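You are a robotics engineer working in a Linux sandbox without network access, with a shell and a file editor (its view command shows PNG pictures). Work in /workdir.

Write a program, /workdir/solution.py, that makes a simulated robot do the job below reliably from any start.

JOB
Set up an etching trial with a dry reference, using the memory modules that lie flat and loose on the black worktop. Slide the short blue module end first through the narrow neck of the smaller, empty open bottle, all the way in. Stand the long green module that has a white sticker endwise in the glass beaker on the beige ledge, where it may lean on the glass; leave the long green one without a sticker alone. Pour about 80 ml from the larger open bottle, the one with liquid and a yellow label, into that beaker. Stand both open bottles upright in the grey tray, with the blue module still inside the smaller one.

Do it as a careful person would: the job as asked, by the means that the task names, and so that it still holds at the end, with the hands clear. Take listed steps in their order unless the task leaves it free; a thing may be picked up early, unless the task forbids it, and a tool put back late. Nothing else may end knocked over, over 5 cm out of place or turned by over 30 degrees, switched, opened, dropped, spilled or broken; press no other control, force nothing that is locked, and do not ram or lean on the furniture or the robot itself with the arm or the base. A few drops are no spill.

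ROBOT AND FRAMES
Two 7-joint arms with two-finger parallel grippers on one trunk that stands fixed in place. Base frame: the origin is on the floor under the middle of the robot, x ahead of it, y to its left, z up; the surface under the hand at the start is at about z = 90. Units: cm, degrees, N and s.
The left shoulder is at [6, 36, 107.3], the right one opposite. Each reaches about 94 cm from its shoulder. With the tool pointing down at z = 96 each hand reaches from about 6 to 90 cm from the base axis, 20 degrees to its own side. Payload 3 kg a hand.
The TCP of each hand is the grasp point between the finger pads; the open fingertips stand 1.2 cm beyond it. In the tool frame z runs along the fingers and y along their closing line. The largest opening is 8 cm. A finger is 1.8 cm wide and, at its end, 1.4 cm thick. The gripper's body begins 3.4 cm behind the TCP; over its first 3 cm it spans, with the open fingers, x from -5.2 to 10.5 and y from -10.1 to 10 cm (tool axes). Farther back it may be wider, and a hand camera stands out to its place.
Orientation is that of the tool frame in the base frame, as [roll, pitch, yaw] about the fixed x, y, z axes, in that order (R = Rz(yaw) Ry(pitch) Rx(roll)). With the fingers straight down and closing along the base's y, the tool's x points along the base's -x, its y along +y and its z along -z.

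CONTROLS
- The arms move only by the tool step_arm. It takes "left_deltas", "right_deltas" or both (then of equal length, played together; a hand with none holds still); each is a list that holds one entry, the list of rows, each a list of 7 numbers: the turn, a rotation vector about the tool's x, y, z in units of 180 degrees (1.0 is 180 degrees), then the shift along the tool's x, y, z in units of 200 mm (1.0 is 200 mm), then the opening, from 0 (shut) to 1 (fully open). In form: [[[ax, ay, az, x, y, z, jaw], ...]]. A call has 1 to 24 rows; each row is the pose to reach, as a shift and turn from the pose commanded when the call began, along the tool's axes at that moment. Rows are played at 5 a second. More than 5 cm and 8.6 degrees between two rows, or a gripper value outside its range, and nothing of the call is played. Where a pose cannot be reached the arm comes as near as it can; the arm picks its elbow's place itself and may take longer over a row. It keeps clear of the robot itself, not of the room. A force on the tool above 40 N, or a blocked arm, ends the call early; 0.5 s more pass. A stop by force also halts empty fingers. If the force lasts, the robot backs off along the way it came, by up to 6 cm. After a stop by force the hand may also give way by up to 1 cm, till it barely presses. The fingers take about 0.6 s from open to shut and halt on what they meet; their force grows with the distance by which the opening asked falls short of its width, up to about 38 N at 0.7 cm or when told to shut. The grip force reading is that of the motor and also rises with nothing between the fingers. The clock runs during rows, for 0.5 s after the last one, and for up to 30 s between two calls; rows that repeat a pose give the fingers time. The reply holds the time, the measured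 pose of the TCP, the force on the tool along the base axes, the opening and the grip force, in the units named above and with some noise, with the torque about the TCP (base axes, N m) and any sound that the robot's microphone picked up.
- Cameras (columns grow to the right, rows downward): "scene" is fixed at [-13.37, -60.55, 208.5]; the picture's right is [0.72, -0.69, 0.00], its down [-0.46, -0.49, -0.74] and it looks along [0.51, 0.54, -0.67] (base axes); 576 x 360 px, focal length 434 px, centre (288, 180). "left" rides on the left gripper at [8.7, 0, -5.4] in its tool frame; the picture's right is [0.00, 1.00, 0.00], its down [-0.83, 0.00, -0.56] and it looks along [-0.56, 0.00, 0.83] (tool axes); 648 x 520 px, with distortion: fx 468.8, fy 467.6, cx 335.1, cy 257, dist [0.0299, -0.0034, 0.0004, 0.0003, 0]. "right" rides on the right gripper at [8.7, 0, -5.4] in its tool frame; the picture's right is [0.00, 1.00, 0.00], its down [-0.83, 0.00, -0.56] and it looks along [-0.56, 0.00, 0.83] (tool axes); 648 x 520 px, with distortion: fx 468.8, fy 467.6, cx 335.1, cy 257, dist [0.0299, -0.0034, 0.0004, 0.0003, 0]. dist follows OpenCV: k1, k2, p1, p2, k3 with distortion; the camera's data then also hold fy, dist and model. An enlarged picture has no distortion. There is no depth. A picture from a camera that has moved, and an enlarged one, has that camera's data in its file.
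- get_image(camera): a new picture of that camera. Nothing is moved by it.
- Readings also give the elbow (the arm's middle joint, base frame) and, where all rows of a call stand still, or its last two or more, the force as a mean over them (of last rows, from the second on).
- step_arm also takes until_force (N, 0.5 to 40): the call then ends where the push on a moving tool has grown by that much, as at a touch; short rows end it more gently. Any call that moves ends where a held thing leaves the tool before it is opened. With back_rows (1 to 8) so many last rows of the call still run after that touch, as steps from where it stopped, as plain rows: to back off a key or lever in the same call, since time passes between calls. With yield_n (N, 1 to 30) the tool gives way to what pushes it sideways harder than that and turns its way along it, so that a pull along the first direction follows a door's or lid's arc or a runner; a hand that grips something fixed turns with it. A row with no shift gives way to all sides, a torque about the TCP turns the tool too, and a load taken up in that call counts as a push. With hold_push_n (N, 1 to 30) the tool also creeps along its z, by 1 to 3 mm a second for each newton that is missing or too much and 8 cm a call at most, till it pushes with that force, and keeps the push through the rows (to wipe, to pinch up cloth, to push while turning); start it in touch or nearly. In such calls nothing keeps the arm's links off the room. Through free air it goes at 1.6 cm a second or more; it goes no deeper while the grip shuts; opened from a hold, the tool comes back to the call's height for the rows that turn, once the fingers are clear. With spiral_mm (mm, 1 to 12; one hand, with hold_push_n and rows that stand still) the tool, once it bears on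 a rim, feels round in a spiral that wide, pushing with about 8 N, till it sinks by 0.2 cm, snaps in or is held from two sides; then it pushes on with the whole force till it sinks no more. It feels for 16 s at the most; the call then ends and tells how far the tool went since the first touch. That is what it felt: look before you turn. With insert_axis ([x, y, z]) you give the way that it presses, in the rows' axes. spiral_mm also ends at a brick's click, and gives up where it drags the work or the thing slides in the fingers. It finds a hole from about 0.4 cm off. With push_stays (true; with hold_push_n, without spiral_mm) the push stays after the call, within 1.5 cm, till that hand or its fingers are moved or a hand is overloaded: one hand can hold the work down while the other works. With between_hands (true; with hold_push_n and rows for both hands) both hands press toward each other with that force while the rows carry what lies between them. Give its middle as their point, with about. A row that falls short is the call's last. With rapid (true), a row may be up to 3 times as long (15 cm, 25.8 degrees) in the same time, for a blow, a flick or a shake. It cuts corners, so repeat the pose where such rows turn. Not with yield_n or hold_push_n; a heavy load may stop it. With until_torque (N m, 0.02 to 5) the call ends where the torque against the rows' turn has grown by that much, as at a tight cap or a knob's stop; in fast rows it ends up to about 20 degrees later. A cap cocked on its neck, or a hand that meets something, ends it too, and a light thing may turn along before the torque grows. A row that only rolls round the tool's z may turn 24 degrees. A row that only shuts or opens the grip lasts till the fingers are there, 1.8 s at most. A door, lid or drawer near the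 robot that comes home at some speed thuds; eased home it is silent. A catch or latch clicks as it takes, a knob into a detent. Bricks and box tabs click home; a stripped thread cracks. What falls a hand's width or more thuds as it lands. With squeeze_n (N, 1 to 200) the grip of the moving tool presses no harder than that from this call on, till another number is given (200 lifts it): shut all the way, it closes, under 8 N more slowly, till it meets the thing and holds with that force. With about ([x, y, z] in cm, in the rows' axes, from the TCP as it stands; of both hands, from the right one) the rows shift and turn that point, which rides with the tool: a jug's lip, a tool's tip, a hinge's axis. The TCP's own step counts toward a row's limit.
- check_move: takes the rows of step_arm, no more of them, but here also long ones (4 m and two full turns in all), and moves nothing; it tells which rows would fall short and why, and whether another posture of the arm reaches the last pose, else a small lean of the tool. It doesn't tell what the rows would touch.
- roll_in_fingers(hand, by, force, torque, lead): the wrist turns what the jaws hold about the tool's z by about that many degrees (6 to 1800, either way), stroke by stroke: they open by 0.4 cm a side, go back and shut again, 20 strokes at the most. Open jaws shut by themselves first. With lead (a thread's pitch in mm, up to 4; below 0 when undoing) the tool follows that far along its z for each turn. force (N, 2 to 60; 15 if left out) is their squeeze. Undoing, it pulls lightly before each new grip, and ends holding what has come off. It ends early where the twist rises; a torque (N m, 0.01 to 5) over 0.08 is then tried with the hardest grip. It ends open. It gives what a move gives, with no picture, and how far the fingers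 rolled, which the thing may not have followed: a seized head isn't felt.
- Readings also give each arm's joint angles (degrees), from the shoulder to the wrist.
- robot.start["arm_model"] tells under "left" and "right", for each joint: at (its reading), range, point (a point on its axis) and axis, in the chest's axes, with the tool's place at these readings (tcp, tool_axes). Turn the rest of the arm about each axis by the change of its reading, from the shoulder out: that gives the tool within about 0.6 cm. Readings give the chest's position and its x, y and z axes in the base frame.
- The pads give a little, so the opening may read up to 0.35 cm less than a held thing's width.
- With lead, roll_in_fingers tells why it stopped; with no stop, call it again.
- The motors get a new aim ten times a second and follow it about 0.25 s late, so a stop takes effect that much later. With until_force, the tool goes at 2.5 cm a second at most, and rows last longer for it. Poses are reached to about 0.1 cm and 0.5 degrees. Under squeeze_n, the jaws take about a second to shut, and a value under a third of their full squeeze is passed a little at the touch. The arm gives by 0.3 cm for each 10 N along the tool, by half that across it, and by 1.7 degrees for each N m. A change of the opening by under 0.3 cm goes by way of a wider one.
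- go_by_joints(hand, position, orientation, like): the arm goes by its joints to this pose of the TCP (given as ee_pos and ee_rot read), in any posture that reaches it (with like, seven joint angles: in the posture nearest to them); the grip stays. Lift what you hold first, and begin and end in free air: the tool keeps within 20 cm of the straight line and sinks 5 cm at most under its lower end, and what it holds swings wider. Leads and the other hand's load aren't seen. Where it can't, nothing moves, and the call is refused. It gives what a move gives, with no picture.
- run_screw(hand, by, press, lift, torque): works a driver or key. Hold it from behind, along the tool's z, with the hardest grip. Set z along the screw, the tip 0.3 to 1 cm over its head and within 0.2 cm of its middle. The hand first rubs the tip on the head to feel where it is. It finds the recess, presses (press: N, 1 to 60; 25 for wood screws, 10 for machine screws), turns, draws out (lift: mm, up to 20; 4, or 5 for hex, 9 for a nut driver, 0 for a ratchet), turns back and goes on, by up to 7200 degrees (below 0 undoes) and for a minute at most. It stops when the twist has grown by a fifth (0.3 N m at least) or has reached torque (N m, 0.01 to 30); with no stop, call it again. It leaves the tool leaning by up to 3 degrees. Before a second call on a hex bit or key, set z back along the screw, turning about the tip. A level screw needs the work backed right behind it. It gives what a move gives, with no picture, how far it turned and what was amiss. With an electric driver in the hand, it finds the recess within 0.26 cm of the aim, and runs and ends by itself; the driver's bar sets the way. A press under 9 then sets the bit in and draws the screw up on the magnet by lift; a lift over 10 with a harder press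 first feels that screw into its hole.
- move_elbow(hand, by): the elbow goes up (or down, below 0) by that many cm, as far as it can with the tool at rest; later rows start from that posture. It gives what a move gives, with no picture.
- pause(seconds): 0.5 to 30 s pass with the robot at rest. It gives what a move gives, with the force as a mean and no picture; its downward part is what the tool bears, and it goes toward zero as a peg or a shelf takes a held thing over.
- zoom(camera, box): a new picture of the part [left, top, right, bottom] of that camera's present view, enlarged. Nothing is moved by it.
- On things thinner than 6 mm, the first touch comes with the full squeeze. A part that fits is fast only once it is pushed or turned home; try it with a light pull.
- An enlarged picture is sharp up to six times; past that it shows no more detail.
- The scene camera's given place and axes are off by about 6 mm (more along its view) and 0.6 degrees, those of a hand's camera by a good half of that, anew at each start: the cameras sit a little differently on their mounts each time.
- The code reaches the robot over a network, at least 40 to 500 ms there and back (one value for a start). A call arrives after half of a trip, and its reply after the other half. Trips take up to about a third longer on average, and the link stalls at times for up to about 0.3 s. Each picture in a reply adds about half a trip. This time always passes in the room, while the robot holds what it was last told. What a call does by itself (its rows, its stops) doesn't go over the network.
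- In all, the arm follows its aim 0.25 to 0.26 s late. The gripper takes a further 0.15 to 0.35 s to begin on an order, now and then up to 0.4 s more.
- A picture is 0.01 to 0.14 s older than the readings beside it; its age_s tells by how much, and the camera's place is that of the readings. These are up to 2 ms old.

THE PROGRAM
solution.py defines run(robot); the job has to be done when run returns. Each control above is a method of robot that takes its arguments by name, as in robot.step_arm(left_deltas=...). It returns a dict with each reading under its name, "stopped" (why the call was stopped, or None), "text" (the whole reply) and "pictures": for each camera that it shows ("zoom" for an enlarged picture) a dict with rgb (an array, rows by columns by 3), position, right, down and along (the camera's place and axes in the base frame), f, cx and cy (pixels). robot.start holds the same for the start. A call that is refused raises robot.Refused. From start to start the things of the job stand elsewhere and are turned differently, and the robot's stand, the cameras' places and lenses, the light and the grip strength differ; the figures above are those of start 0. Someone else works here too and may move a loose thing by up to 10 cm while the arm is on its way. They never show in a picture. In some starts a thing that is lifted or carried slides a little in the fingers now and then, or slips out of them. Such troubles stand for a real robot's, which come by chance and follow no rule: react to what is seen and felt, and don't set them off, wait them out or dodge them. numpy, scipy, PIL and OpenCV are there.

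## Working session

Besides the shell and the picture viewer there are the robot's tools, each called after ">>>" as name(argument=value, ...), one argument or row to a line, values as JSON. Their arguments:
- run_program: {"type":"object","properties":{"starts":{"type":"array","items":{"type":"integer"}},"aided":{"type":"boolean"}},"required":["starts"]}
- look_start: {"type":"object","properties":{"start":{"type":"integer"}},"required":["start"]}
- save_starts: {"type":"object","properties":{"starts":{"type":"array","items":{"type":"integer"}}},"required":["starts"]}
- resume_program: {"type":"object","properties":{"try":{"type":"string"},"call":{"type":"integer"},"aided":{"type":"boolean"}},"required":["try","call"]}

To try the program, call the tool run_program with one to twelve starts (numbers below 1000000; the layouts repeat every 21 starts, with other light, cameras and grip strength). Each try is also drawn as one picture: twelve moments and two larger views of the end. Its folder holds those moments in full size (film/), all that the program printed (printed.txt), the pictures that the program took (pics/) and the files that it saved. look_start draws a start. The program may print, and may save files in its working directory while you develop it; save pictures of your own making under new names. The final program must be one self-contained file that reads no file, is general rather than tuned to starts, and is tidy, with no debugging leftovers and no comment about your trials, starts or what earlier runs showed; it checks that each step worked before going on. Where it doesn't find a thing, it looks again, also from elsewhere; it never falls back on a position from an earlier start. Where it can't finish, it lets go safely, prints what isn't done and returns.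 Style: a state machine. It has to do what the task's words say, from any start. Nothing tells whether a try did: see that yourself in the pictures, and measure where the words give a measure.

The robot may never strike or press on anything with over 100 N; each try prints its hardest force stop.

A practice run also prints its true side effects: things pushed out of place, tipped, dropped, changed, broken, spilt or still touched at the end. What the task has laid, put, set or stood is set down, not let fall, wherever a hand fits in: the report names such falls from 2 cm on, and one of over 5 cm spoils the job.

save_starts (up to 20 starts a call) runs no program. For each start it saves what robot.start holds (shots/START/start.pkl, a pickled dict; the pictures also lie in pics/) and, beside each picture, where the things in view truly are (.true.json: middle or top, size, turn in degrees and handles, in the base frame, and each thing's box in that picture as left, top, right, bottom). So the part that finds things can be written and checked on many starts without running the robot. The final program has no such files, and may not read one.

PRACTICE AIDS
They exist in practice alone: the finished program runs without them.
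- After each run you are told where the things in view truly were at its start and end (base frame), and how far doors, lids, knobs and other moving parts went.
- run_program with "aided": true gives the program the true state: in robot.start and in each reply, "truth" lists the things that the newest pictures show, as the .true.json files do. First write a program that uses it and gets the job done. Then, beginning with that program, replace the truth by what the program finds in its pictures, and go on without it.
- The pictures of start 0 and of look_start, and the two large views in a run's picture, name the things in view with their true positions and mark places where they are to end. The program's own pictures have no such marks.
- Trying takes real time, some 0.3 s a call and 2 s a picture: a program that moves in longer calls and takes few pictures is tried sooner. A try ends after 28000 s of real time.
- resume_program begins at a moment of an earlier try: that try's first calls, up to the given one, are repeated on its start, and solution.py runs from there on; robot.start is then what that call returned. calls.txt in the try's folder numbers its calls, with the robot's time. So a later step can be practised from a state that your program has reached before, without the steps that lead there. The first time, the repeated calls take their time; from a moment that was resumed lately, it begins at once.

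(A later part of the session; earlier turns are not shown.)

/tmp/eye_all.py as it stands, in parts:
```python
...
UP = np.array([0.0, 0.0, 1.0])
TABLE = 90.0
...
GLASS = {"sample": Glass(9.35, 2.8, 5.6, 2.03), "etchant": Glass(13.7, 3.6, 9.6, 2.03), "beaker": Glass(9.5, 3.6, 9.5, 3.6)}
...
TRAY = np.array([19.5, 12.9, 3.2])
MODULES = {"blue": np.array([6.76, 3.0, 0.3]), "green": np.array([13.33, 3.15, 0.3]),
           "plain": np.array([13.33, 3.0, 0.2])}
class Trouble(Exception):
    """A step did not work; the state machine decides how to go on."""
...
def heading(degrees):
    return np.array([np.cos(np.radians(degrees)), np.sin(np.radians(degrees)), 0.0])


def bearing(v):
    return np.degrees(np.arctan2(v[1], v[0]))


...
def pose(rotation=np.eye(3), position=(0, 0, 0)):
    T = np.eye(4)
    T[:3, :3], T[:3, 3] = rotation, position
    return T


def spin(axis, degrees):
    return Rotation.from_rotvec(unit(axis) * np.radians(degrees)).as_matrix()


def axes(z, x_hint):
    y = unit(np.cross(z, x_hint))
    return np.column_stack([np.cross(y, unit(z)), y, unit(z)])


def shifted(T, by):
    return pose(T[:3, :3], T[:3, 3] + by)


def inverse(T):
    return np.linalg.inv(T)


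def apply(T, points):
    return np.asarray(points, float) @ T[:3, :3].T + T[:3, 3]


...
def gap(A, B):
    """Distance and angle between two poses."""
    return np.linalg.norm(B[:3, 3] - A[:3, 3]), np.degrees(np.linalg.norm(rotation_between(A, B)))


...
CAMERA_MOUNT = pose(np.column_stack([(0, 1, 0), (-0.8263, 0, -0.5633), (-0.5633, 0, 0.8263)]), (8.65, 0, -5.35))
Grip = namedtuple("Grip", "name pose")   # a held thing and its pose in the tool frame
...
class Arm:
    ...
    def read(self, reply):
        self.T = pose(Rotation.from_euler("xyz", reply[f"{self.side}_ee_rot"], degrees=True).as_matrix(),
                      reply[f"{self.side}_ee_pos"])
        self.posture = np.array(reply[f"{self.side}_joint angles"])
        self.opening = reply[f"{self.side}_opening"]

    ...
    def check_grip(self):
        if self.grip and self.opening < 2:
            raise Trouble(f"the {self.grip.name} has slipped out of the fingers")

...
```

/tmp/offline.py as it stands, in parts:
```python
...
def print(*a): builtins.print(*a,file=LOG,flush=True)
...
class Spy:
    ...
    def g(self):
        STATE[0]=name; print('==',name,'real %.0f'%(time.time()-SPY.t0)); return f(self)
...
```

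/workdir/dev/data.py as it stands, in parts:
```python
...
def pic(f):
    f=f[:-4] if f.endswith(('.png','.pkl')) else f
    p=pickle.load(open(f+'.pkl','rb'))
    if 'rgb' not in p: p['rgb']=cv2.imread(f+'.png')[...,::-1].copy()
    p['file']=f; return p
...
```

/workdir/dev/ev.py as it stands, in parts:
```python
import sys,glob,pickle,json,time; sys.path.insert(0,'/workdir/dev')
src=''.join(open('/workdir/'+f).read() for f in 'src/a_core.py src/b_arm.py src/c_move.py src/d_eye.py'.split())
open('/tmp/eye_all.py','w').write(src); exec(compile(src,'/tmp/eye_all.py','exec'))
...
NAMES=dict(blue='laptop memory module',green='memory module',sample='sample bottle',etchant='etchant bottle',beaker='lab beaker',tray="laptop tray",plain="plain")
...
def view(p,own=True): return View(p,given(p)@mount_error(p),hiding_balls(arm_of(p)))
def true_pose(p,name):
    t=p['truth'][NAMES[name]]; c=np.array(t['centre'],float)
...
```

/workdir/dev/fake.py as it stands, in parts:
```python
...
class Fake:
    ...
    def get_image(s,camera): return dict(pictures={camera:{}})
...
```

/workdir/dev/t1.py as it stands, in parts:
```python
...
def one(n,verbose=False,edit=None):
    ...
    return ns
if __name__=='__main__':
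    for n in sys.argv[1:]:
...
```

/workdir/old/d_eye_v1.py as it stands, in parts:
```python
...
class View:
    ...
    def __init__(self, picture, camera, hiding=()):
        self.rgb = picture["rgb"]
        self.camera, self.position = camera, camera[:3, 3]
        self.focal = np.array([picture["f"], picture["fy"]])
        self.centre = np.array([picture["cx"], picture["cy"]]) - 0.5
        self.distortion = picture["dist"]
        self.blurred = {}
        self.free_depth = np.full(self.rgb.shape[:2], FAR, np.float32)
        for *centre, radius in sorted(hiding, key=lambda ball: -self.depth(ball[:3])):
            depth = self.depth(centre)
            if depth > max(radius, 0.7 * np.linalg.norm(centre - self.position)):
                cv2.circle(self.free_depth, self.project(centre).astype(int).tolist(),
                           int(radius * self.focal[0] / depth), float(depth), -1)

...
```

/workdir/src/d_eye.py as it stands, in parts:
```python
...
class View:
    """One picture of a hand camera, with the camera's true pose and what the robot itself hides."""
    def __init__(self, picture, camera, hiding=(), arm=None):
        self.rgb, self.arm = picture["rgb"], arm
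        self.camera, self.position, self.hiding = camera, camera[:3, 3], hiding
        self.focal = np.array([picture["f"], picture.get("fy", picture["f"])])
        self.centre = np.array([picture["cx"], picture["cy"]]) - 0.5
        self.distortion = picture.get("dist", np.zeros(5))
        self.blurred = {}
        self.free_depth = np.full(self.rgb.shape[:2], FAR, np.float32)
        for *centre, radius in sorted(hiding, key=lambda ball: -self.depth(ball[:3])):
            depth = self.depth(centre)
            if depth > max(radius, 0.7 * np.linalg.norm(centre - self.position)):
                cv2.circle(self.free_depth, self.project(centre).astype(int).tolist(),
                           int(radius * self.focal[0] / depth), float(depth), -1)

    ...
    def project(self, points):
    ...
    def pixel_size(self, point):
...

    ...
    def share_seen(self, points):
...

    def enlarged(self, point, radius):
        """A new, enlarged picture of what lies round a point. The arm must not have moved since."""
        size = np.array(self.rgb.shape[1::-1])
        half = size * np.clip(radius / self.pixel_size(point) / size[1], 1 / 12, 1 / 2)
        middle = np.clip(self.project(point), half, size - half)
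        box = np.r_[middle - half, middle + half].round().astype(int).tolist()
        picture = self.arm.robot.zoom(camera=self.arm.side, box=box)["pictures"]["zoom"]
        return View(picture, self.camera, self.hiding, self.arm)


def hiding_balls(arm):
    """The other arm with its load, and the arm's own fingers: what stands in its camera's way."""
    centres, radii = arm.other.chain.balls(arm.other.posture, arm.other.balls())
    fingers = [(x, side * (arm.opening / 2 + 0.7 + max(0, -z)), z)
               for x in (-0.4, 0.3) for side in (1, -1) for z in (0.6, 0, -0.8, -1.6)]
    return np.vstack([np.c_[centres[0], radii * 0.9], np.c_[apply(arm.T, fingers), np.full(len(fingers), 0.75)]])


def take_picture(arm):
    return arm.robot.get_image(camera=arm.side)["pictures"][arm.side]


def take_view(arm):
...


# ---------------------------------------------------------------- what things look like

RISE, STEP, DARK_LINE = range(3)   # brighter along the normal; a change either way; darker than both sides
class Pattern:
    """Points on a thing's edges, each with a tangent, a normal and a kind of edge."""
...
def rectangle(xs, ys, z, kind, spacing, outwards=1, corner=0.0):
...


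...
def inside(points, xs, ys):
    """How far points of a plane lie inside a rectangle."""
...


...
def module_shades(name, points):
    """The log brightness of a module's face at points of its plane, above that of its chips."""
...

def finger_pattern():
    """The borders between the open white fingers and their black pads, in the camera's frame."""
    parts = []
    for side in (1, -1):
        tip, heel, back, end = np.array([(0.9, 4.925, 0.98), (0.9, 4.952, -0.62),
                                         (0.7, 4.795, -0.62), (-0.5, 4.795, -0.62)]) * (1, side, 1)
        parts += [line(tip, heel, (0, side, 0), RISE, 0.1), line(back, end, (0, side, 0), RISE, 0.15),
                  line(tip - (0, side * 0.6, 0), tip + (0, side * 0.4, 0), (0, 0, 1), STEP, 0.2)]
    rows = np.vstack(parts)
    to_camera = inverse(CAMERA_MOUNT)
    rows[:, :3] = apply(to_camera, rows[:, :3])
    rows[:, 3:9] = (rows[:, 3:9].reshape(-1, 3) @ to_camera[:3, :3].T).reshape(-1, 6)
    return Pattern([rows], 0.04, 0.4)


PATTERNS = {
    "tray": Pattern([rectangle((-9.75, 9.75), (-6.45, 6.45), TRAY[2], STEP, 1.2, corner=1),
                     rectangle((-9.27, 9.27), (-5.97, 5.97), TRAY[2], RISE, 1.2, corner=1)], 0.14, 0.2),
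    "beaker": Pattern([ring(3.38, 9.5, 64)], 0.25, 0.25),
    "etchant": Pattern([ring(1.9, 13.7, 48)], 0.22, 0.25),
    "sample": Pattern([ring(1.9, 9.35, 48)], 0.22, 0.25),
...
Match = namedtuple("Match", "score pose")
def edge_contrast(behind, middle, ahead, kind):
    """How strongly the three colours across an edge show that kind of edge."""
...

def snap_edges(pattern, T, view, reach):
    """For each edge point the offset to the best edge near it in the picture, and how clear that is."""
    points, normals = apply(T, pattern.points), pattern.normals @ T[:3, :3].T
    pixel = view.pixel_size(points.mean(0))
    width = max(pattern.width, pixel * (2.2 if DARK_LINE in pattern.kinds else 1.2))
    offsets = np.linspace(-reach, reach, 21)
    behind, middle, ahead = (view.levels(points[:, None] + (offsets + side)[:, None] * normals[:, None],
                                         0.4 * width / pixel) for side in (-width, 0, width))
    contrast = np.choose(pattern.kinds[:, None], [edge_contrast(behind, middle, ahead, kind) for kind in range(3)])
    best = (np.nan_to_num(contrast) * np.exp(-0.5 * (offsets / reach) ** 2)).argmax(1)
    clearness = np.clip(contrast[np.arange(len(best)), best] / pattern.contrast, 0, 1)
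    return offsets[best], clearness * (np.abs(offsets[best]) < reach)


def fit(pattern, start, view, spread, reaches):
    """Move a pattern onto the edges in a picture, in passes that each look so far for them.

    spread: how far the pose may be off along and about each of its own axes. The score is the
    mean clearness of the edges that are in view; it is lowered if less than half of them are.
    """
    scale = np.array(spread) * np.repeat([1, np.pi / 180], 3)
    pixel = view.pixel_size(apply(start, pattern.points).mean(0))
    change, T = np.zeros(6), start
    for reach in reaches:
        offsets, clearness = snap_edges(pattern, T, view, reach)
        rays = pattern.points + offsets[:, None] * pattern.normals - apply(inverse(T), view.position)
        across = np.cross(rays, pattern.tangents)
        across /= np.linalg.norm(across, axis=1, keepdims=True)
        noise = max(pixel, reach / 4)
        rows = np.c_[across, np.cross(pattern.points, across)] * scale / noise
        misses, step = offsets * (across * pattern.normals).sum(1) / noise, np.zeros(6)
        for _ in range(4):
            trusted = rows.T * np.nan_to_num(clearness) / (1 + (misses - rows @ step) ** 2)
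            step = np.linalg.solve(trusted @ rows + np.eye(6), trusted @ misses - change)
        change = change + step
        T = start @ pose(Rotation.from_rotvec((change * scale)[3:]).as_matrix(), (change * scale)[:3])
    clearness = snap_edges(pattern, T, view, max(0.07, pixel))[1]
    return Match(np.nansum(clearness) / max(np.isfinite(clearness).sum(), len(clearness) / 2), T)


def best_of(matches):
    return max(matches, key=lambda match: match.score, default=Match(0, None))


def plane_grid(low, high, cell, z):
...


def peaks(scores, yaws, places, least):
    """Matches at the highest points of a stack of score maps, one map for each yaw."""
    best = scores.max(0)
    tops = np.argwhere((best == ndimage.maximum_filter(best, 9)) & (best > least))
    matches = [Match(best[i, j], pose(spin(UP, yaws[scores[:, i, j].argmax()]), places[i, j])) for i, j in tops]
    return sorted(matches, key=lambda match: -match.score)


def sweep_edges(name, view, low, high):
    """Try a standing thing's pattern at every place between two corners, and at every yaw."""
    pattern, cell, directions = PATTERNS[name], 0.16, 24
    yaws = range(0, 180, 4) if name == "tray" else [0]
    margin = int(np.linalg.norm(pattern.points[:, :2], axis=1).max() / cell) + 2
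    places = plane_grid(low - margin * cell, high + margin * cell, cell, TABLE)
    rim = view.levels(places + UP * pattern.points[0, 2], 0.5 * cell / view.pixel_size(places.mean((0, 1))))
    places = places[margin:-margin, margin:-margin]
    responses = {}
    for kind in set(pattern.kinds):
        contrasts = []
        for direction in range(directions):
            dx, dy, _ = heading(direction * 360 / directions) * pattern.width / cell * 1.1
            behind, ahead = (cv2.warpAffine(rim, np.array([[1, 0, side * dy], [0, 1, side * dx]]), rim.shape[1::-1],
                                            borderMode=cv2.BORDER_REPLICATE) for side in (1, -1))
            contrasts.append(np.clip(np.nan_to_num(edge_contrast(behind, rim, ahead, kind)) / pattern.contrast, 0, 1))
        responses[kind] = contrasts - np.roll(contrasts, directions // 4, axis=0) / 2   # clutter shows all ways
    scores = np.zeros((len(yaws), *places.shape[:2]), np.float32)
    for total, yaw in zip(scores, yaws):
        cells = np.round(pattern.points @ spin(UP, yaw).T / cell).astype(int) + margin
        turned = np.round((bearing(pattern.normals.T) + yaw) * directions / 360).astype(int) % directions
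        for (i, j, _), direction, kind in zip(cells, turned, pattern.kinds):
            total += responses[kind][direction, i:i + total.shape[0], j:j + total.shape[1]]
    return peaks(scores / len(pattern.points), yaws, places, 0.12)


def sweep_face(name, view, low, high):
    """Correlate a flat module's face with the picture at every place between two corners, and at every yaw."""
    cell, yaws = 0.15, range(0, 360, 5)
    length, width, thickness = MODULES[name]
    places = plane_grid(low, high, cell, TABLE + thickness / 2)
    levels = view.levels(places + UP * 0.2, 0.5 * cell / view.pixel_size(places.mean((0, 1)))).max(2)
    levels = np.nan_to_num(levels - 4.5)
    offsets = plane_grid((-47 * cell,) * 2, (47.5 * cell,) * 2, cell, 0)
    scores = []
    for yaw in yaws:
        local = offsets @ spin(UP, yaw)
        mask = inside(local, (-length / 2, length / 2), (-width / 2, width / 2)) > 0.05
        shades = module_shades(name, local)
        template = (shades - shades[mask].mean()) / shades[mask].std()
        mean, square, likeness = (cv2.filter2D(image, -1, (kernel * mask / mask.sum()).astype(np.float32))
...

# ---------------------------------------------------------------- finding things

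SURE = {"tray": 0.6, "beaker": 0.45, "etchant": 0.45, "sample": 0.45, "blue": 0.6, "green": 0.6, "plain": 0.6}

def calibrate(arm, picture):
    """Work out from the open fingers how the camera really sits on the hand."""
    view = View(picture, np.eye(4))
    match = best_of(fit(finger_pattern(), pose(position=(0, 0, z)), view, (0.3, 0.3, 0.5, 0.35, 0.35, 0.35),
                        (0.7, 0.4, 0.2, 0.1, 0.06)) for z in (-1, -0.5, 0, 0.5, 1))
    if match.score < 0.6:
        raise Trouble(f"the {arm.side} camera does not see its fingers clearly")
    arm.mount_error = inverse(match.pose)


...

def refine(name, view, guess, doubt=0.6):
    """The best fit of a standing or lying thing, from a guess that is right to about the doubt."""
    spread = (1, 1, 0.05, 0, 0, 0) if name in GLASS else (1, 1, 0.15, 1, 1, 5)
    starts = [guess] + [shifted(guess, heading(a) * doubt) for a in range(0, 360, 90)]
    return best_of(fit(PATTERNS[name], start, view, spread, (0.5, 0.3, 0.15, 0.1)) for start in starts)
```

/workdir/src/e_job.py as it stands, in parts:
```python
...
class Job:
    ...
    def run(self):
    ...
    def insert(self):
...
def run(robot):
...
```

View /workdir/viz/a.png

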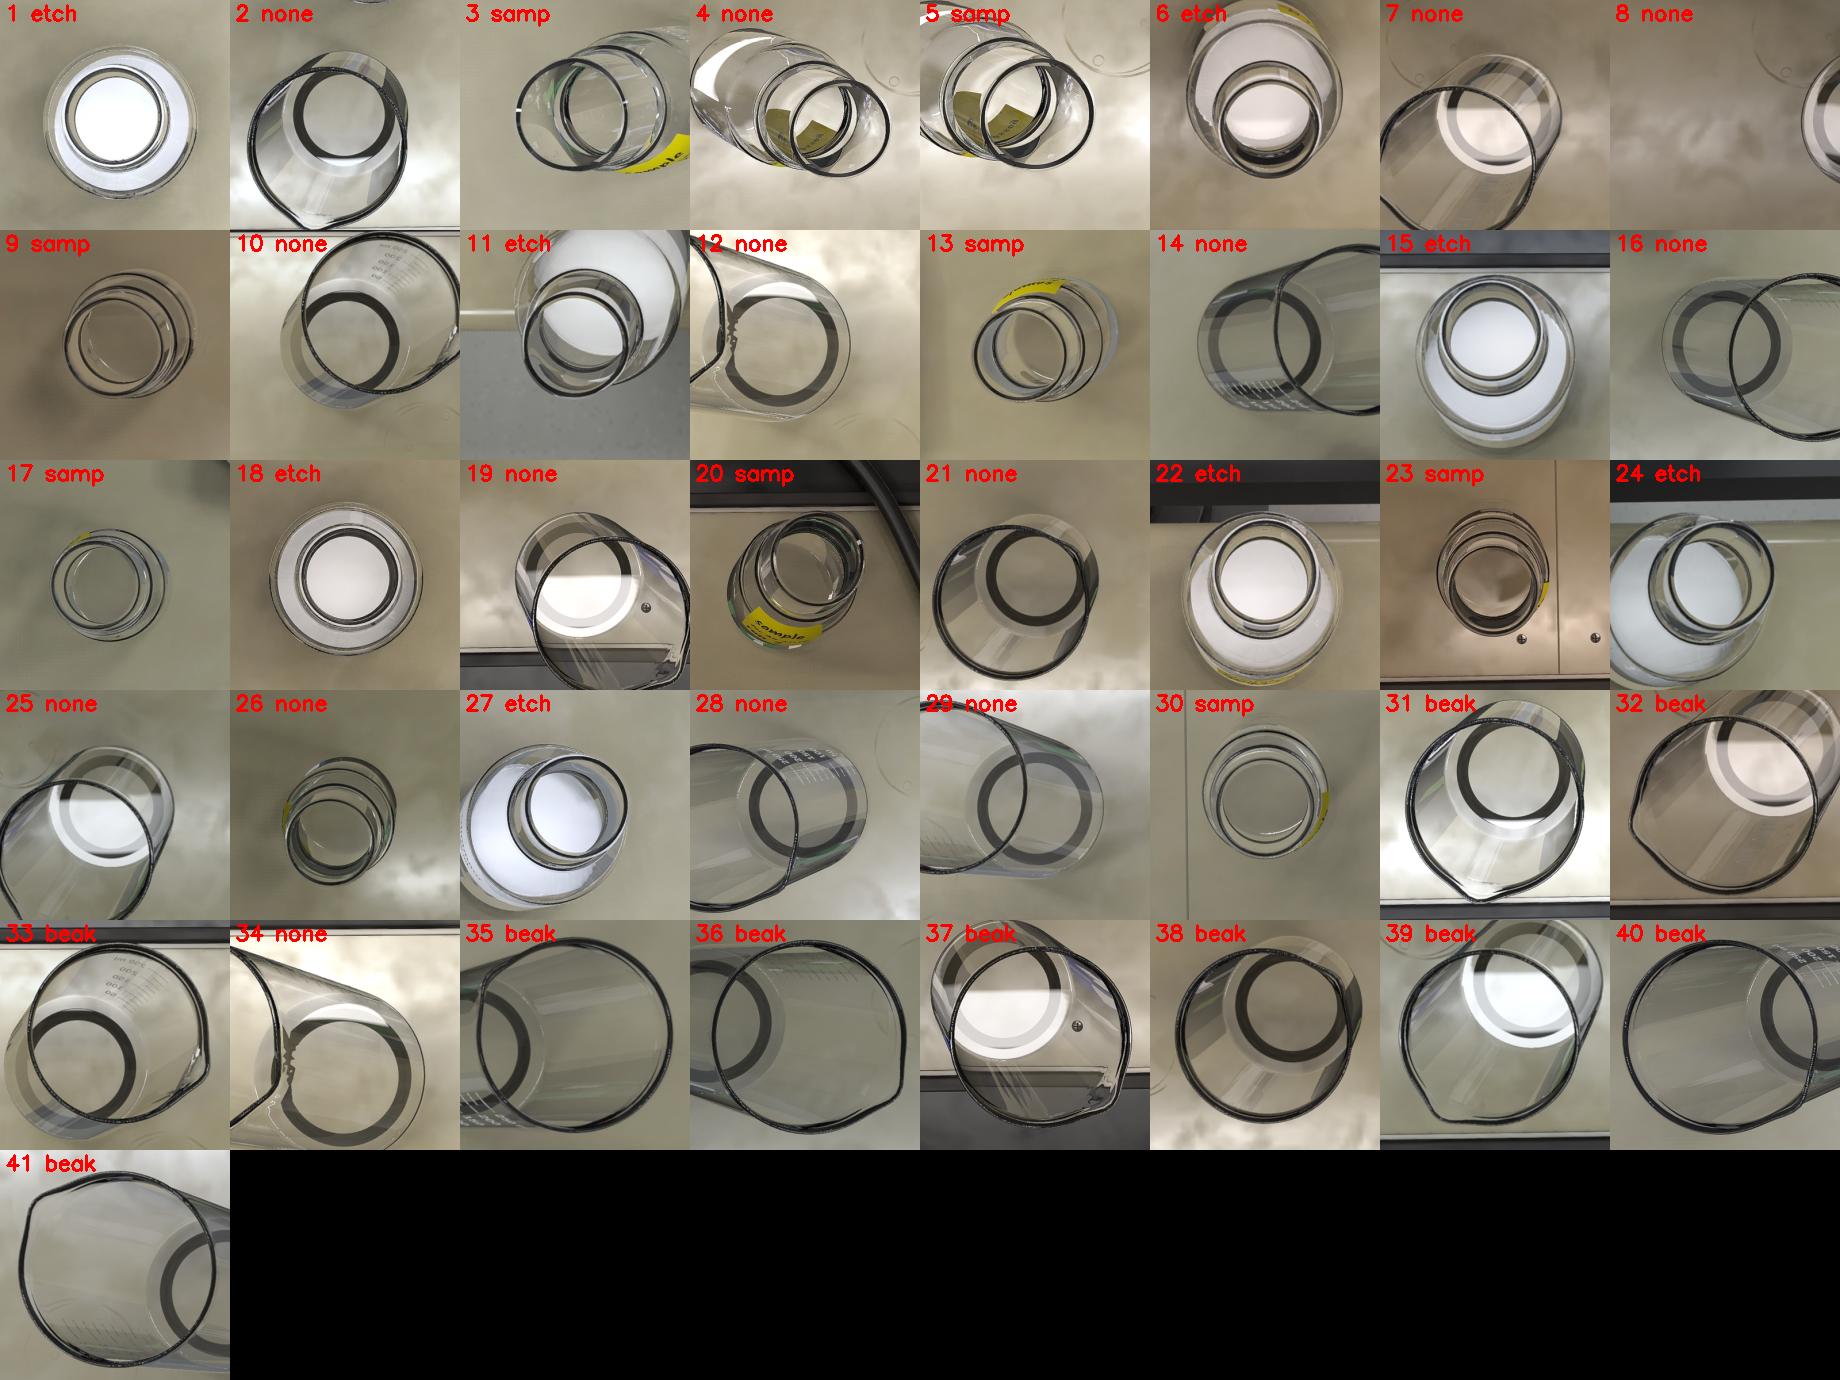

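```bash
cd /workdir; python - <<'E'
s=open('src/d_eye.py').read()
a=s.index('def sweep_edges'); b=s.index('# ---------------------------------------------------------------- finding things')
s=s[:a]+'''def sweep_edges(name, view, low, high):
    """Try a standing thing's rim at every place between two corners, and at every yaw."""
    pattern, cell, directions = PATTERNS[name], 0.16, 24
    yaws = range(0, 180, 4) if name == "tray" else [0]
    margin = int(np.linalg.norm(pattern.points[:, :2], axis=1).max() / cell) + 2
    places = plane_grid(low - margin * cell, high + margin * cell, cell, TABLE)
    rim = view.levels(places + UP * pattern.points[0, 2], 0.5 * cell / view.pixel_size(places.mean((0, 1))))
    places = places[margin:-margin, margin:-margin]
    responses = {}
    for kind in set(pattern.kinds):
        contrasts = []
        for direction in range(directions):
            dx, dy, _ = heading(direction * 360 / directions) * pattern.width / cell * 1.1
            behind, ahead = (cv2.warpAffine(rim, np.array([[1, 0, side * dy], [0, 1, side * dx]]), rim.shape[1::-1],
                                            borderMode=cv2.BORDER_REPLICATE) for side in (1, -1))
            contrasts.append(np.clip(np.nan_to_num(edge_contrast(behind, rim, ahead, kind)) / pattern.contrast, 0, 1))
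        responses[kind] = contrasts - np.roll(contrasts, directions // 4, axis=0) / 2   # clutter shows all ways
    scores = np.zeros((len(yaws), *places.shape[:2]), np.float32)
    for total, yaw in zip(scores, yaws):
        cells = np.round(pattern.points @ spin(UP, yaw).T / cell).astype(int) + margin
        turned = np.round((bearing(pattern.normals.T) + yaw) * directions / 360).astype(int) % directions
        for (i, j, _), direction, kind in zip(cells, turned, pattern.kinds):
            total += responses[kind][direction, i:i + total.shape[0], j:j + total.shape[1]]
    return peaks(scores / len(pattern.points), yaws, places, 0.12)


def sweep_face(name, view, low, high):
    """Correlate a flat module's face with the picture at every place between two corners, and at every yaw."""
    cell, margin, yaws = 0.18, 39, range(0, 360, 5)
    length, width, thickness = MODULES[name]
    places = plane_grid(low - margin * cell, high + margin * cell, cell, TABLE + thickness / 2 + 0.1)
    levels = view.levels(places + UP * thickness / 2, 0.5 * cell / view.pixel_size(places.mean((0, 1)))).max(2)
    levels = np.nan_to_num(levels - 4.5)
    offsets = plane_grid((-margin * cell,) * 2, ((margin + 0.5) * cell,) * 2, cell, 0)
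    scores = []
    for yaw in yaws:
        local = offsets @ spin(UP, yaw)
        mask = inside(local, (-length / 2, length / 2), (-width / 2, width / 2)) > 0.05
        template = np.zeros(mask.shape)
        shades = module_shades(name, local[mask])
        template[mask] = (shades - shades.mean()) / shades.std()
        mean, square, likeness = (cv2.matchTemplate(image, (kernel / mask.sum()).astype(np.float32), cv2.TM_CCORR)
                                  for image, kernel in ((levels, mask), (levels ** 2, mask), (levels, template)))
        scores.append(likeness / np.sqrt(square - mean ** 2 + 0.01))
    return peaks(np.array(scores), yaws, places[margin:-margin, margin:-margin], 0.3)


def sweep(name, view, low, high):
    return (sweep_face if name in MODULES else sweep_edges)(name, view, low, high)


'''+s[b:]
s=s.replace('ndimage.maximum_filter(best, 9)','ndimage.maximum_filter(best, 5)')
a=s.index('def refine')
s=s[:a]+'''def refine(name, view, guess):
    spread = (1, 1, 0.05, 0, 0, 0) if name in GLASS else (1, 1, 0.15, 1, 1, 5)
    return fit(PATTERNS[name], guess, view, spread, (0.3, 0.2, 0.15, 0.1))


def match_near(name, view, known, reach):
    """The best fit of a thing that stands or lies within the reach of a known pose."""
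    guesses = [match.pose for match in sweep(name, view, known[:2, 3] - reach, known[:2, 3] + reach)[:4]]
    if name == "tray":   # either end may be taken for the other
        guesses = [T if T[:3, 0] @ known[:3, 0] > 0 else T @ pose(spin(UP, 180)) for T in guesses]
    return best_of(refine(name, view, shifted(T, UP * (known - T)[2, 3])) for T in guesses)


def whiteness(view, place):
    """How much whiter than its surroundings the inside of a bottle looks, as it does with the liquid in it."""
    around = np.array([heading(a) for a in range(0, 360, 10)])
    inner, outer = (np.nanmedian(view.levels(place + radii[:, None, None] * around + UP * z)[..., 2])
                    for radii, z in ((np.array([0.5, 1.2, 2.0]), 6), (np.array([6.0, 7.5, 9.0]), 3)))
    return inner - outer


def find_in_hand(arm, view):
    """The grip as the camera shows it: a module may have slid or swung in the fingers."""
    arm.check_grip()
    name, held = arm.grip
    spread, reaches = (0.5, 0.2, 0.5, 2, 5, 3), (0.4, 0.25, 0.15, 0.1, 0.07)
    match = fit(PATTERNS[name], arm.T @ held, view, spread, reaches)
    if match.score < 0.8:
        starts = [pose(spin((0, 1, 0), swing)) @ held @ pose(position=(slide, 0, 0))
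                  for swing, slide in product(range(-24, 25, 6), np.arange(-1.5, 1.6, 0.5))]
        match = best_of(fit(PATTERNS[name], arm.T @ start, view, spread, reaches) for start in starts)
    print("  inhand %.2f" % match.score)
    if match.score < SURE[name]:
        raise Trouble(f"the {name} module is not seen in the fingers")
    return Grip(name, inverse(arm.T) @ match.pose)
'''
open('src/d_eye.py','w').write(s)
E
cat > /tmp/n.py <<'E'
import sys; sys.path.insert(0,'dev')
from ev import *
rng=np.random.default_rng(0)
def test(f,name,p=None,T=None):
    p=p or pic(f); v=view(p); T=true_pose(p,name) if T is None else T; t=time.time()
    seen=v.share_seen(apply(T,PATTERNS[name].points))
    if seen<.45: return ''
    m=match_near(name,v,shifted(T,np.r_[rng.uniform(-1,1,2),0]),2); t=time.time()-t
    if m.pose is None: return '%s none'%name[:2]
    f=[match_near(name,v,shifted(T,heading(a)*(6 if name!='tray' else 5)),2).score for a in (0,90,180,270)]
    return '%s %.2f(%.2f) %s'%(name[:2],m.score,max(f),'%.2f'%np.linalg.norm((m.pose-T)[:2,3])+(' %.1fdeg'%gap(T,m.pose)[1] if name not in GLASS else '')+(' w%.2f'%whiteness(v,T[:3,3]) if name in('sample','etchant') else ''))
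if __name__=='__main__':
  for f in sorted(glob.glob(sys.argv[1])):
    p=pic(f); held=[g[0] for g in p.get('grips',{}).values() if g]
    o=[test(f,n,p) for n in sys.argv[2:] if NAMES[n] in p['truth'] and n not in held and not(n in MODULES and p['truth'][NAMES[n]]['tilt']>10)]
    if any(o): print(f[5:-4].replace('start','').replace('/v/','/')[4:18],' | '.join(x for x in o if x))
E
(OMP_NUM_THREADS=1 timeout 550 python -u /tmp/n.py 'runs/013_start0/v/*.png' tray beaker etchant sample blue green > /tmp/o1 2>&1 &  OMP_NUM_THREADS=1 timeout 550 python -u /tmp/n.py 'runs/014*/v/*surv*.png' tray beaker etchant sample blue plain >/tmp/o2 2>&1; wait); cat /tmp/o1 /tmp/o2
```

```text
0/007_orient_l et 0.83(0.00) 0.26 w0.26
0/010_orient_r tr 0.96(0.59) 0.16 0.5deg | sa 0.49(0.22) 1.52 w-0.40 | bl 0.46(0.39) 0.77 106.3deg
0/015_survey_l be 0.73(0.20) 0.19 | et 0.70(0.00) 0.24 w0.35 | bl 0.93(0.53) 0.24 0.9deg | gr 0.80(0.43) 0.28 0.5deg
0/018_survey_r tr 0.95(0.60) 0.31 0.4deg | be 0.81(0.26) 0.20 | sa 0.43(0.19) 0.20 w0.04 | bl 0.95(0.49) 0.33 0.4deg | gr 0.69(0.40) 0.75 4.4deg
0/024_pick_mod be 0.79(0.16) 0.12 | bl 0.94(0.39) 0.08 0.6deg | gr 0.79(0.31) 0.16 0.7deg
0/026_pick_mod bl 0.95(0.40) 0.07 0.9deg | gr 0.82(0.32) 0.16 1.0deg
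0/028_pick_mod bl 0.98(0.41) 0.04 1.3deg | gr 0.83(0.46) 0.14 0.8deg
0/033_pick_mod gr 0.28(0.55) 2.51 170.6deg
0/040_insert_r sa 0.46(0.28) 0.17 w0.09
0/042_insert_r sa 0.51(0.24) 0.12 w-0.15
0/044_insert_r sa 0.55(0.27) 0.09 w-0.23
0/052_insert_r sa 0.33(0.27) 0.18 w0.00
0/055_survey_l be 0.72(0.22) 0.20 | et 0.73(0.00) 0.25 w0.40 | gr 0.98(0.45) 0.30 0.5deg
0/060_survey_r tr 0.96(0.58) 0.43 0.3deg | be 0.68(0.21) 0.26 | sa 0.48(0.23) 0.74 w-0.20 | gr 0.97(0.40) 0.56 0.7deg
0/066_pick_mod be 0.80(0.17) 0.09 | gr 0.96(0.30) 0.13 0.6deg
0/068_pick_mod gr 0.97(0.28) 0.12 0.8deg
0/070_pick_mod gr 0.96(0.31) 0.11 0.5deg
0/085_stand_l tr 0.85(0.78) 0.25 0.2deg | be 0.46(0.00) 0.05 | et 0.95(0.00) 0.09 w0.38 | sa 0.37(0.17) 0.41 w-0.05
0/087_stand_l tr 0.84(0.77) 0.26 0.2deg | be 0.54(0.00) 0.06 | et 0.94(0.00) 0.09 w0.40 | sa 0.30(0.17) 0.44 w0.43
0/093_stand_l tr 0.85(0.78) 0.24 0.3deg | be 0.36(0.16) 0.06 | et 0.95(0.00) 0.08 w0.51 | sa none
0/097_survey_l be 0.54(0.22) 0.28 | et 0.70(0.00) 0.33 w0.34
0/102_survey_r tr 0.95(0.60) 0.38 0.3deg | be 0.70(0.26) 0.24 | sa 0.49(0.22) 0.69 w-0.19
0/108_pick_bot et 0.98(0.17) 0.08 w0.34
0/110_pick_bot et 0.98(0.00) 0.10 w0.24
0/117_pour_r be 0.38(0.13) 0.32
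0/119_pour_r be 0.39(0.13) 0.31
0/121_pour_r be 0.44(0.15) 0.31
0/123_pour_r be 0.44(0.00) 0.31
0/127_pour_r be 0.43(0.15) 0.30
0/131_pour_r be 0.43(0.16) 0.30
0/139_stow_r tr 0.96(0.70) 0.34 0.6deg
0/141_stow_r tr 0.95(0.64) 0.26 0.4deg
0/143_stow_r tr 0.94(0.64) 0.24 0.4deg
0/149_stow_r tr 0.89(0.64) 0.24 0.5deg | et 0.38(0.00) 0.20 w0.64
0/153_survey_l be 0.63(0.18) 0.23
0/155_survey_r tr 0.95(0.65) 0.40 0.4deg | be 0.68(0.23) 0.31 | et 0.52(0.26) 0.31 w0.46 | sa 0.48(0.21) 0.69 w-0.19
0/159_pick_bot tr 0.79(0.62) 0.81 0.9deg | sa 0.89(0.18) 0.08 w-0.06
0/161_pick_bot sa 0.58(0.21) 0.04 w-0.02
0/167_stow_l tr 0.78(0.61) 0.22 0.6deg | et 0.43(0.00) 0.33 w0.24
0/169_stow_l tr 0.79(0.61) 0.25 0.5deg | et 0.43(0.00) 0.34 w0.31
0/171_stow_l tr 0.83(0.64) 0.24 0.3deg | et 0.28(0.27) 0.36 w0.29
0/177_stow_l tr 0.81(0.63) 0.24 0.4deg | et 0.42(0.00) 0.36 w0.25 | sa 0.37(0.25) 0.22 w-0.08
0/179_check_l be 0.61(0.00) 0.23
0/181_check_r tr 0.95(0.66) 0.42 0.4deg | be 0.68(0.23) 0.33 | et 0.52(0.42) 0.32 w0.60 | sa 0.48(0.22) 1.07 w-0.01
11/004_survey_ tr 0.96(0.69) 0.10 0.4deg | be 0.80(0.17) 0.37 | et 0.70(0.60) 0.05 w0.43 | sa 0.79(0.21) 0.05 w-0.11
11/006_survey_ tr 0.97(0.66) 0.11 0.4deg | sa 0.77(0.18) 0.10 w-0.04 | bl 0.94(0.38) 0.10 0.5deg
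13/005_survey_ tr 0.98(0.63) 0.23 0.7deg | be 0.82(0.15) 0.42 | et 0.85(0.15) 0.54 w0.41
13/007_survey_ tr 0.91(0.63) 0.16 0.4deg | sa 0.62(0.00) 0.16 w-0.16 | bl 0.90(0.44) 0.19 0.6deg
14/005_survey_ tr 1.00(0.59) 0.23 1.0deg | be 0.81(0.16) 0.36 | et 0.78(0.00) 0.25 w0.28 | bl 0.94(0.54) 0.13 0.9deg
14/008_survey_ tr 0.96(0.76) 0.05 0.6deg | be 0.88(0.28) 0.15 | sa 0.79(0.00) 0.13 w-0.17 | bl 0.91(0.68) 0.14 0.7deg
15/005_survey_ tr 0.96(0.65) 0.21 0.5deg | be 0.82(0.17) 0.20 | et 0.44(0.21) 0.45 w0.43 | bl 0.90(0.74) 0.21 1.1deg
15/009_survey_ tr 0.95(0.63) 0.10 0.5deg | be 0.81(0.16) 0.19 | sa 0.75(0.00) 0.03 w-0.11 | bl 0.95(0.44) 0.10 0.6deg
17/005_survey_ tr 1.00(0.63) 0.21 0.9deg | be 0.80(0.19) 0.12 | et 0.78(0.00) 0.16 w0.57 | bl 0.40(0.40) 1.73 147.4deg
17/008_survey_ tr 0.88(0.61) 0.08 0.4deg | sa 0.54(0.26) 0.90 w-0.09 | bl 0.94(0.50) 0.10 0.4deg
2/004_survey_l be 0.85(0.00) 0.04 | et 0.71(0.00) 0.03 w0.59
2/007_survey_r tr 0.97(0.56) 0.08 0.7deg | sa 0.68(0.00) 0.58 w-0.05 | bl 0.96(0.34) 0.16 0.3deg
20/004_survey_ tr 0.98(0.57) 0.13 0.4deg | be 0.77(0.00) 0.35 | et 0.85(0.00) 0.03 w0.46
20/007_survey_ tr 0.93(0.70) 0.27 0.1deg | sa 0.68(0.00) 0.89 w-0.11 | bl 0.92(0.46) 0.22 0.6deg
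5/005_survey_l tr 0.98(0.57) 0.08 0.9deg | be 0.89(0.15) 0.10 | et 0.84(0.00) 0.02 w0.38
5/008_survey_r tr 0.92(0.67) 0.16 0.6deg | be 0.80(0.16) 0.15 | sa 0.50(0.00) 0.03 w-0.08 | bl 0.91(0.49) 0.09 0.6deg
```

```bash
cd /workdir; python - <<'E'
s=open('src/d_eye.py').read()
a=s.index('    def enlarged'); b=s.index('def hiding_balls')
s=s[:a].rstrip()+'\n\n\n'+s[b:]
s=s.replace('''        self.camera, self.position, self.hiding = camera, camera[:3, 3], hiding
''','''        self.camera, self.position = camera, camera[:3, 3]
''')
a=s.index('def take_picture'); b=s.index('# ---------------------------------------------------------------- what things')
s=s[:a]+'''def take_view(arm, point=None, radius=None):
    """A new picture of an arm's camera: all it sees or, enlarged, what lies within a radius of a point."""
    if point is None:
        picture = arm.robot.get_image(camera=arm.side)["pictures"][arm.side]
    else:
        whole = View(arm.lens, arm.T @ CAMERA_MOUNT @ arm.mount_error)
        size = np.array(whole.rgb.shape[1::-1])
        half = size * np.clip(radius / whole.pixel_size(point) / size[1], 1 / 12, 1 / 2)
        middle = np.clip(whole.project(point), half, size - half)
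        box = np.r_[middle - half, middle + half].round().astype(int).tolist()
        picture = arm.robot.zoom(camera=arm.side, box=box)["pictures"]["zoom"]
    turn = Rotation.from_matrix(np.column_stack([picture[axis] for axis in ("right", "down", "along")]))
    return View(picture, pose(turn.as_matrix(), picture["position"]) @ arm.mount_error, hiding_balls(arm), arm)


'''+s[b:]
s=s.replace('''    "tray": Pattern([rectangle((-9.75, 9.75), (-6.45, 6.45), TRAY[2], STEP, 1.2, corner=1),
                     rectangle((-9.27, 9.27), (-5.97, 5.97), TRAY[2], RISE, 1.2, corner=1)], 0.14, 0.2),''','''    "tray": tray_pattern(),''')
s=s.replace('''def finger_pattern''','''def tray_pattern():
    """Both borders of the rim, at the two ends: the middle of a long side tells nothing of where along it lies."""
    x, y = TRAY[:2] / 2
    rows = np.vstack([rectangle((inset - x, x - inset), (inset - y, y - inset), TRAY[2], kind, 1.0, corner=1)
                      for inset, kind in ((0, STEP), (0.48, RISE))])
    return Pattern([rows[np.abs(rows[:, 0]) > 4.5]], 0.14, 0.2)


def finger_pattern''')
a=s.index('def snap_edges'); b=s.index('def best_of')
s=s[:a]+'''def snap_edges(pattern, T, view, reach):
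    """For each edge point the direction across it as the camera sees it, the way to the best edge, and its clearness."""
    across = np.cross(pattern.points - apply(inverse(T), view.position), pattern.tangents)
    across /= np.linalg.norm(across, axis=1, keepdims=True) * np.copysign(1, (across * pattern.normals).sum(1))[:, None]
    points, ways = apply(T, pattern.points)[:, None], (across @ T[:3, :3].T)[:, None]
    pixel = view.pixel_size(points.mean((0, 1)))
    width = max(pattern.width, pixel * (2.2 if DARK_LINE in pattern.kinds else 1.2))
    offsets = np.linspace(-reach, reach, 21)
    behind, middle, ahead = (view.levels(points + (offsets + side)[:, None] * ways, 0.3 * width / pixel)
                             for side in (-width, 0, width))
    contrast = np.choose(pattern.kinds[:, None], [edge_contrast(behind, middle, ahead, kind) for kind in range(3)])
    best = (np.nan_to_num(contrast) * np.exp(-0.5 * (offsets / reach) ** 2)).argmax(1)
    clearness = np.clip(contrast[np.arange(len(best)), best] / pattern.contrast, 0, 1)
    return across, offsets[best], clearness * (np.abs(offsets[best]) < reach)


def fit(pattern, start, view, spread, reaches):
    """Move a pattern onto the edges in a picture, in passes that each look so far for them.

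    spread: how far the pose may be off along and about each of its own axes. The score is the
    mean clearness of the edges that are in view; it is lowered if less than half of them are.
    """
    scale = np.array(spread) * np.repeat([1, np.pi / 180], 3)
    pixel = view.pixel_size(apply(start, pattern.points).mean(0))
    change, T = np.zeros(6), start
    for reach in reaches:
        across, offsets, clearness = snap_edges(pattern, T, view, reach)
        noise, step = max(pixel, reach / 4), np.zeros(6)
        rows, misses = np.c_[across, np.cross(pattern.points, across)] * scale / noise, offsets / noise
        for _ in range(4):
            trusted = rows.T * np.nan_to_num(clearness) / (1 + (misses - rows @ step) ** 2)
            step = np.linalg.solve(trusted @ rows + np.eye(6), trusted @ misses - change)
        change = change + step
        T = start @ pose(Rotation.from_rotvec((change * scale)[3:]).as_matrix(), (change * scale)[:3])
    clearness = snap_edges(pattern, T, view, max(0.08, pixel))[2]
    return Match(np.nansum(clearness) / max(np.isfinite(clearness).sum(), len(clearness) / 2), T)


'''+s[b:]
s=s.replace('''def calibrate(arm, picture):
    """Work out from the open fingers how the camera really sits on the hand."""
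    view = View(picture, np.eye(4))''','''def calibrate(arm):
    """Work out from the open fingers how the camera really sits on the hand."""
    arm.lens = arm.robot.get_image(camera=arm.side)["pictures"][arm.side]
    view = View(arm.lens, np.eye(4))''')
open('src/d_eye.py','w').write(s)
E
cat > /tmp/z2.py <<'E'
import sys; sys.path.insert(0,'/tmp')
from n import *
o=[]
for f in sorted(glob.glob('runs/014*/v/*_z*.png')):
    p=pic(f); v=view(p); n=f.split('_z')[1].split('_')[0]
    for name in ('beaker','etchant','sample','blue'):
        T=true_pose(p,name)
        if np.abs(v.project(apply(T,PATTERNS[name].points).mean(0))-(324,260)).max()<70: o.append(test(f,name,p))
print(' | '.join(sorted(o)))
E
(OMP_NUM_THREADS=1 timeout 550 python -u /tmp/n.py 'runs/013_start0/v/*.png' tray beaker etchant sample blue > /tmp/o1 2>&1 &  OMP_NUM_THREADS=1 timeout 550 python -u /tmp/z2.py >/tmp/o2 2>&1; wait); grep -v "surv\|orient" /tmp/o1; cat /tmp/o2
```

```text
0/024_pick_mod be 0.79(0.26) 0.11 | bl 0.94(0.36) 0.11 0.6deg
0/026_pick_mod bl 0.95(0.40) 0.09 0.9deg
0/028_pick_mod bl 0.95(0.42) 0.05 1.1deg
0/040_insert_r sa 0.60(0.36) 0.14 w0.11
0/042_insert_r sa 0.65(0.42) 0.09 w-0.14
0/044_insert_r sa 0.68(0.37) 0.07 w-0.24
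0/052_insert_r sa 0.84(0.49) 0.00 w0.00
0/066_pick_mod be 0.80(0.23) 0.07
0/085_stand_l tr 0.81(0.71) 0.13 2.0deg | be 0.52(0.00) 0.07 | et 0.96(0.00) 0.09 w0.38 | sa 0.74(0.56) 0.49 w-0.07
0/087_stand_l tr 0.80(0.69) 0.17 2.1deg | be 0.61(0.00) 0.08 | et 0.95(0.00) 0.08 w0.42 | sa 0.76(0.57) 0.46 w0.42
0/093_stand_l tr 0.80(0.70) 0.08 2.0deg | be 0.46(0.20) 0.07 | et 0.96(0.00) 0.07 w0.51 | sa 0.57(0.63) 0.49 w-0.16
0/108_pick_bot et 0.99(0.20) 0.08 w0.33
0/110_pick_bot et 0.99(0.00) 0.11 w0.24
0/117_pour_r be 0.49(0.21) 0.35
0/119_pour_r be 0.56(0.21) 0.34
0/121_pour_r be 0.61(0.21) 0.34
0/123_pour_r be 0.59(0.20) 0.33
0/127_pour_r be 0.59(0.23) 0.33
0/131_pour_r be 0.61(0.26) 0.31
0/139_stow_r tr 0.95(0.55) 0.39 0.8deg
0/141_stow_r tr 0.95(0.57) 0.30 0.7deg
0/143_stow_r tr 0.95(0.60) 0.28 0.6deg
0/149_stow_r tr 0.86(0.62) 0.29 1.0deg | et 0.53(0.00) 0.26 w0.66
0/159_pick_bot tr 0.73(0.75) 0.92 0.5deg | sa 0.97(0.24) 0.09 w-0.06
0/161_pick_bot sa 0.68(0.37) 0.06 w-0.01
0/167_stow_l tr 0.71(0.53) 0.15 1.5deg | et 0.57(0.00) 0.35 w0.26
0/169_stow_l tr 0.74(0.57) 0.42 2.5deg | et 0.55(0.00) 0.34 w0.30
0/171_stow_l tr 0.78(0.52) 0.42 2.6deg | et 0.51(0.45) 0.40 w0.29
0/177_stow_l tr 0.75(0.57) 0.17 2.0deg | et 0.55(0.00) 0.37 w0.26 | sa 0.63(0.39) 0.44 w-0.04
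0/179_check_l tr 0.96(0.71) 0.42 0.4deg | be 0.72(0.23) 0.24
0/181_check_r tr 0.92(0.58) 0.51 0.7deg | be 0.73(0.27) 0.34 | et 0.89(0.55) 0.38 w0.62 | sa 0.77(0.25) 0.40 w-0.03
 | be 0.79(0.25) 0.18 | be 0.82(0.26) 0.35 | be 0.82(0.28) 0.34 | be 0.85(0.00) 0.30 | be 0.85(0.22) 0.24 | be 0.86(0.00) 0.51 | be 0.87(0.25) 0.12 | be 0.88(0.25) 0.36 | be 0.90(0.22) 0.12 | be 0.91(0.24) 0.26 | be 0.94(0.00) 0.05 | be 0.96(0.00) 0.05 | bl 0.35(0.33) 1.09 116.4deg | bl 0.96(0.39) 0.13 0.9deg | bl 0.98(0.47) 0.17 0.8deg | bl 0.99(0.51) 0.14 1.3deg | bl 0.99(0.53) 0.09 0.5deg | bl 0.99(0.56) 0.13 1.5deg | bl 1.00(0.32) 0.20 0.6deg | bl 1.00(0.37) 0.16 0.5deg | bl 1.00(0.39) 0.12 0.5deg | bl 1.00(0.39) 0.14 0.6deg | bl 1.00(0.67) 0.12 0.4deg | bl 1.00(0.67) 0.23 1.4deg | bl 1.00(0.72) 0.23 1.2deg | et 0.62(0.00) 0.19 w0.62 | et 0.84(0.00) 0.56 w0.40 | et 0.86(0.00) 0.06 w0.54 | et 0.97(0.00) 0.06 w0.48 | et 0.97(0.00) 0.11 w0.56 | et 0.98(0.00) 0.00 w0.64 | et 0.98(0.00) 0.01 w0.60 | et 1.00(0.00) 0.25 w0.43 | sa 0.65(0.31) 0.05 w-0.05 | sa 0.80(0.00) 0.08 w-0.08 | sa 0.80(0.00) 0.16 w-0.10 | sa 0.91(0.30) 0.09 w-0.07 | sa 0.94(0.29) 0.09 w-0.04 | sa 0.95(0.29) 0.08 w-0.10 | sa 0.97(0.00) 0.08 w-0.11 | sa 0.97(0.00) 0.18 w-0.15 | sa 0.98(0.00) 0.11 w-0.07 | sa 1.00(0.17) 0.15 w-0.12
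```

```bash
cd /workdir; cat > /tmp/prof.py <<'E'
import sys,cProfile,pstats; sys.path.insert(0,'dev')
import t1
cProfile.run('t1.one(3)','/tmp/p.out')
pstats.Stats('/tmp/p.out').sort_stats('cumtime').print_stats(28)
E
OMP_NUM_THREADS=1 timeout 400 python -u /tmp/prof.py | cut -c1-400 | grep -v "^$" | head -40
```

```text
3 |pick_m r c0.0 y72 p45 s34 |insert r c1.0 y-59 p45 s13 |pick_m r c0.0 y81 p45 s40 |stand r c0.1 y-29 p65 s11 |pick_b l c0.0 y-105 p20 s24 |pour l c0.6 y-135 p20 tw-30 h2 s6 |stow l c0.4 y-89 p20 h12 s12 |pick_b r c0.7 y180 p70 s31 |stow r c0.4 y134 p70 h2 s12 <The job is done.> <END real 104> go 72
Mon Dec 21 18:47:42 2026    /tmp/p.out
         11984393 function calls (11983935 primitive calls) in 104.523 seconds
   Ordered by: cumulative time
   List reduced from 680 to 28 due to restriction <28>
   ncalls  tottime  percall  cumtime  percall filename:lineno(function)
     32/1    0.000    0.000  104.524  104.524 {built-in method builtins.exec}
        1    0.000    0.000  104.524  104.524 <string>:1(<module>)
        1    0.000    0.000  104.524  104.524 /workdir/dev/t1.py:8(one)
        1    0.000    0.000  104.389  104.389 /tmp/offline.py:1134(run)
        1    0.000    0.000  104.387  104.387 /tmp/offline.py:748(run)
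       15    0.000    0.000  104.387    6.959 /tmp/offline.py:1129(g)
       27    0.002    0.000   91.267    3.380 /tmp/offline.py:488(go)
     5902   28.540    0.005   72.439    0.012 /tmp/offline.py:362(clearance)
       34    0.621    0.018   68.229    2.007 /tmp/offline.py:431(route)
     4946    0.304    0.000   66.110    0.013 /tmp/offline.py:441(clear)
     4980    0.390    0.000   65.167    0.013 /tmp/offline.py:436(margin)
        1    0.001    0.001   59.121   59.121 /tmp/offline.py:1023(pour)
        3    0.001    0.000   55.743   18.581 /tmp/offline.py:882(carry)
        4    0.024    0.006   55.643   13.911 /tmp/offline.py:805(aim_at)
     7363    0.832    0.000   33.684    0.005 /tmp/offline.py:297(clearance)
    59163    9.105    0.000   25.822    0.000 /tmp/offline.py:265(box_distance)
        2    0.000    0.000   22.374   11.187 /tmp/offline.py:1056(stow)
        6    0.018    0.003   21.581    3.597 /tmp/offline.py:407(carry_plan)
   413952   20.471    0.000   20.471    0.000 {method 'reduce' of 'numpy.ufunc' objects}
      527    0.006    0.000   19.043    0.036 /tmp/offline.py:382(trace)
      590    1.623    0.003   18.320    0.031 /tmp/offline.py:225(track)
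        9    0.001    0.000   16.951    1.883 /tmp/offline.py:509(park)
        4    0.000    0.000   16.047    4.012 /tmp/offline.py:854(reach_for)
        2    0.001    0.000   14.360    7.180 /tmp/offline.py:1006(pick_bottle)
        5    0.000    0.000   11.991    2.398 /tmp/offline.py:858(accept)
    29198    1.107    0.000   11.874    0.000 /tmp/offline.py:270(thing_distance)
        3    0.000    0.000   11.437    3.812 /tmp/offline.py:1011(<lambda>)
       66    0.062    0.001   11.287    0.171 /tmp/offline.py:387(plans)
```

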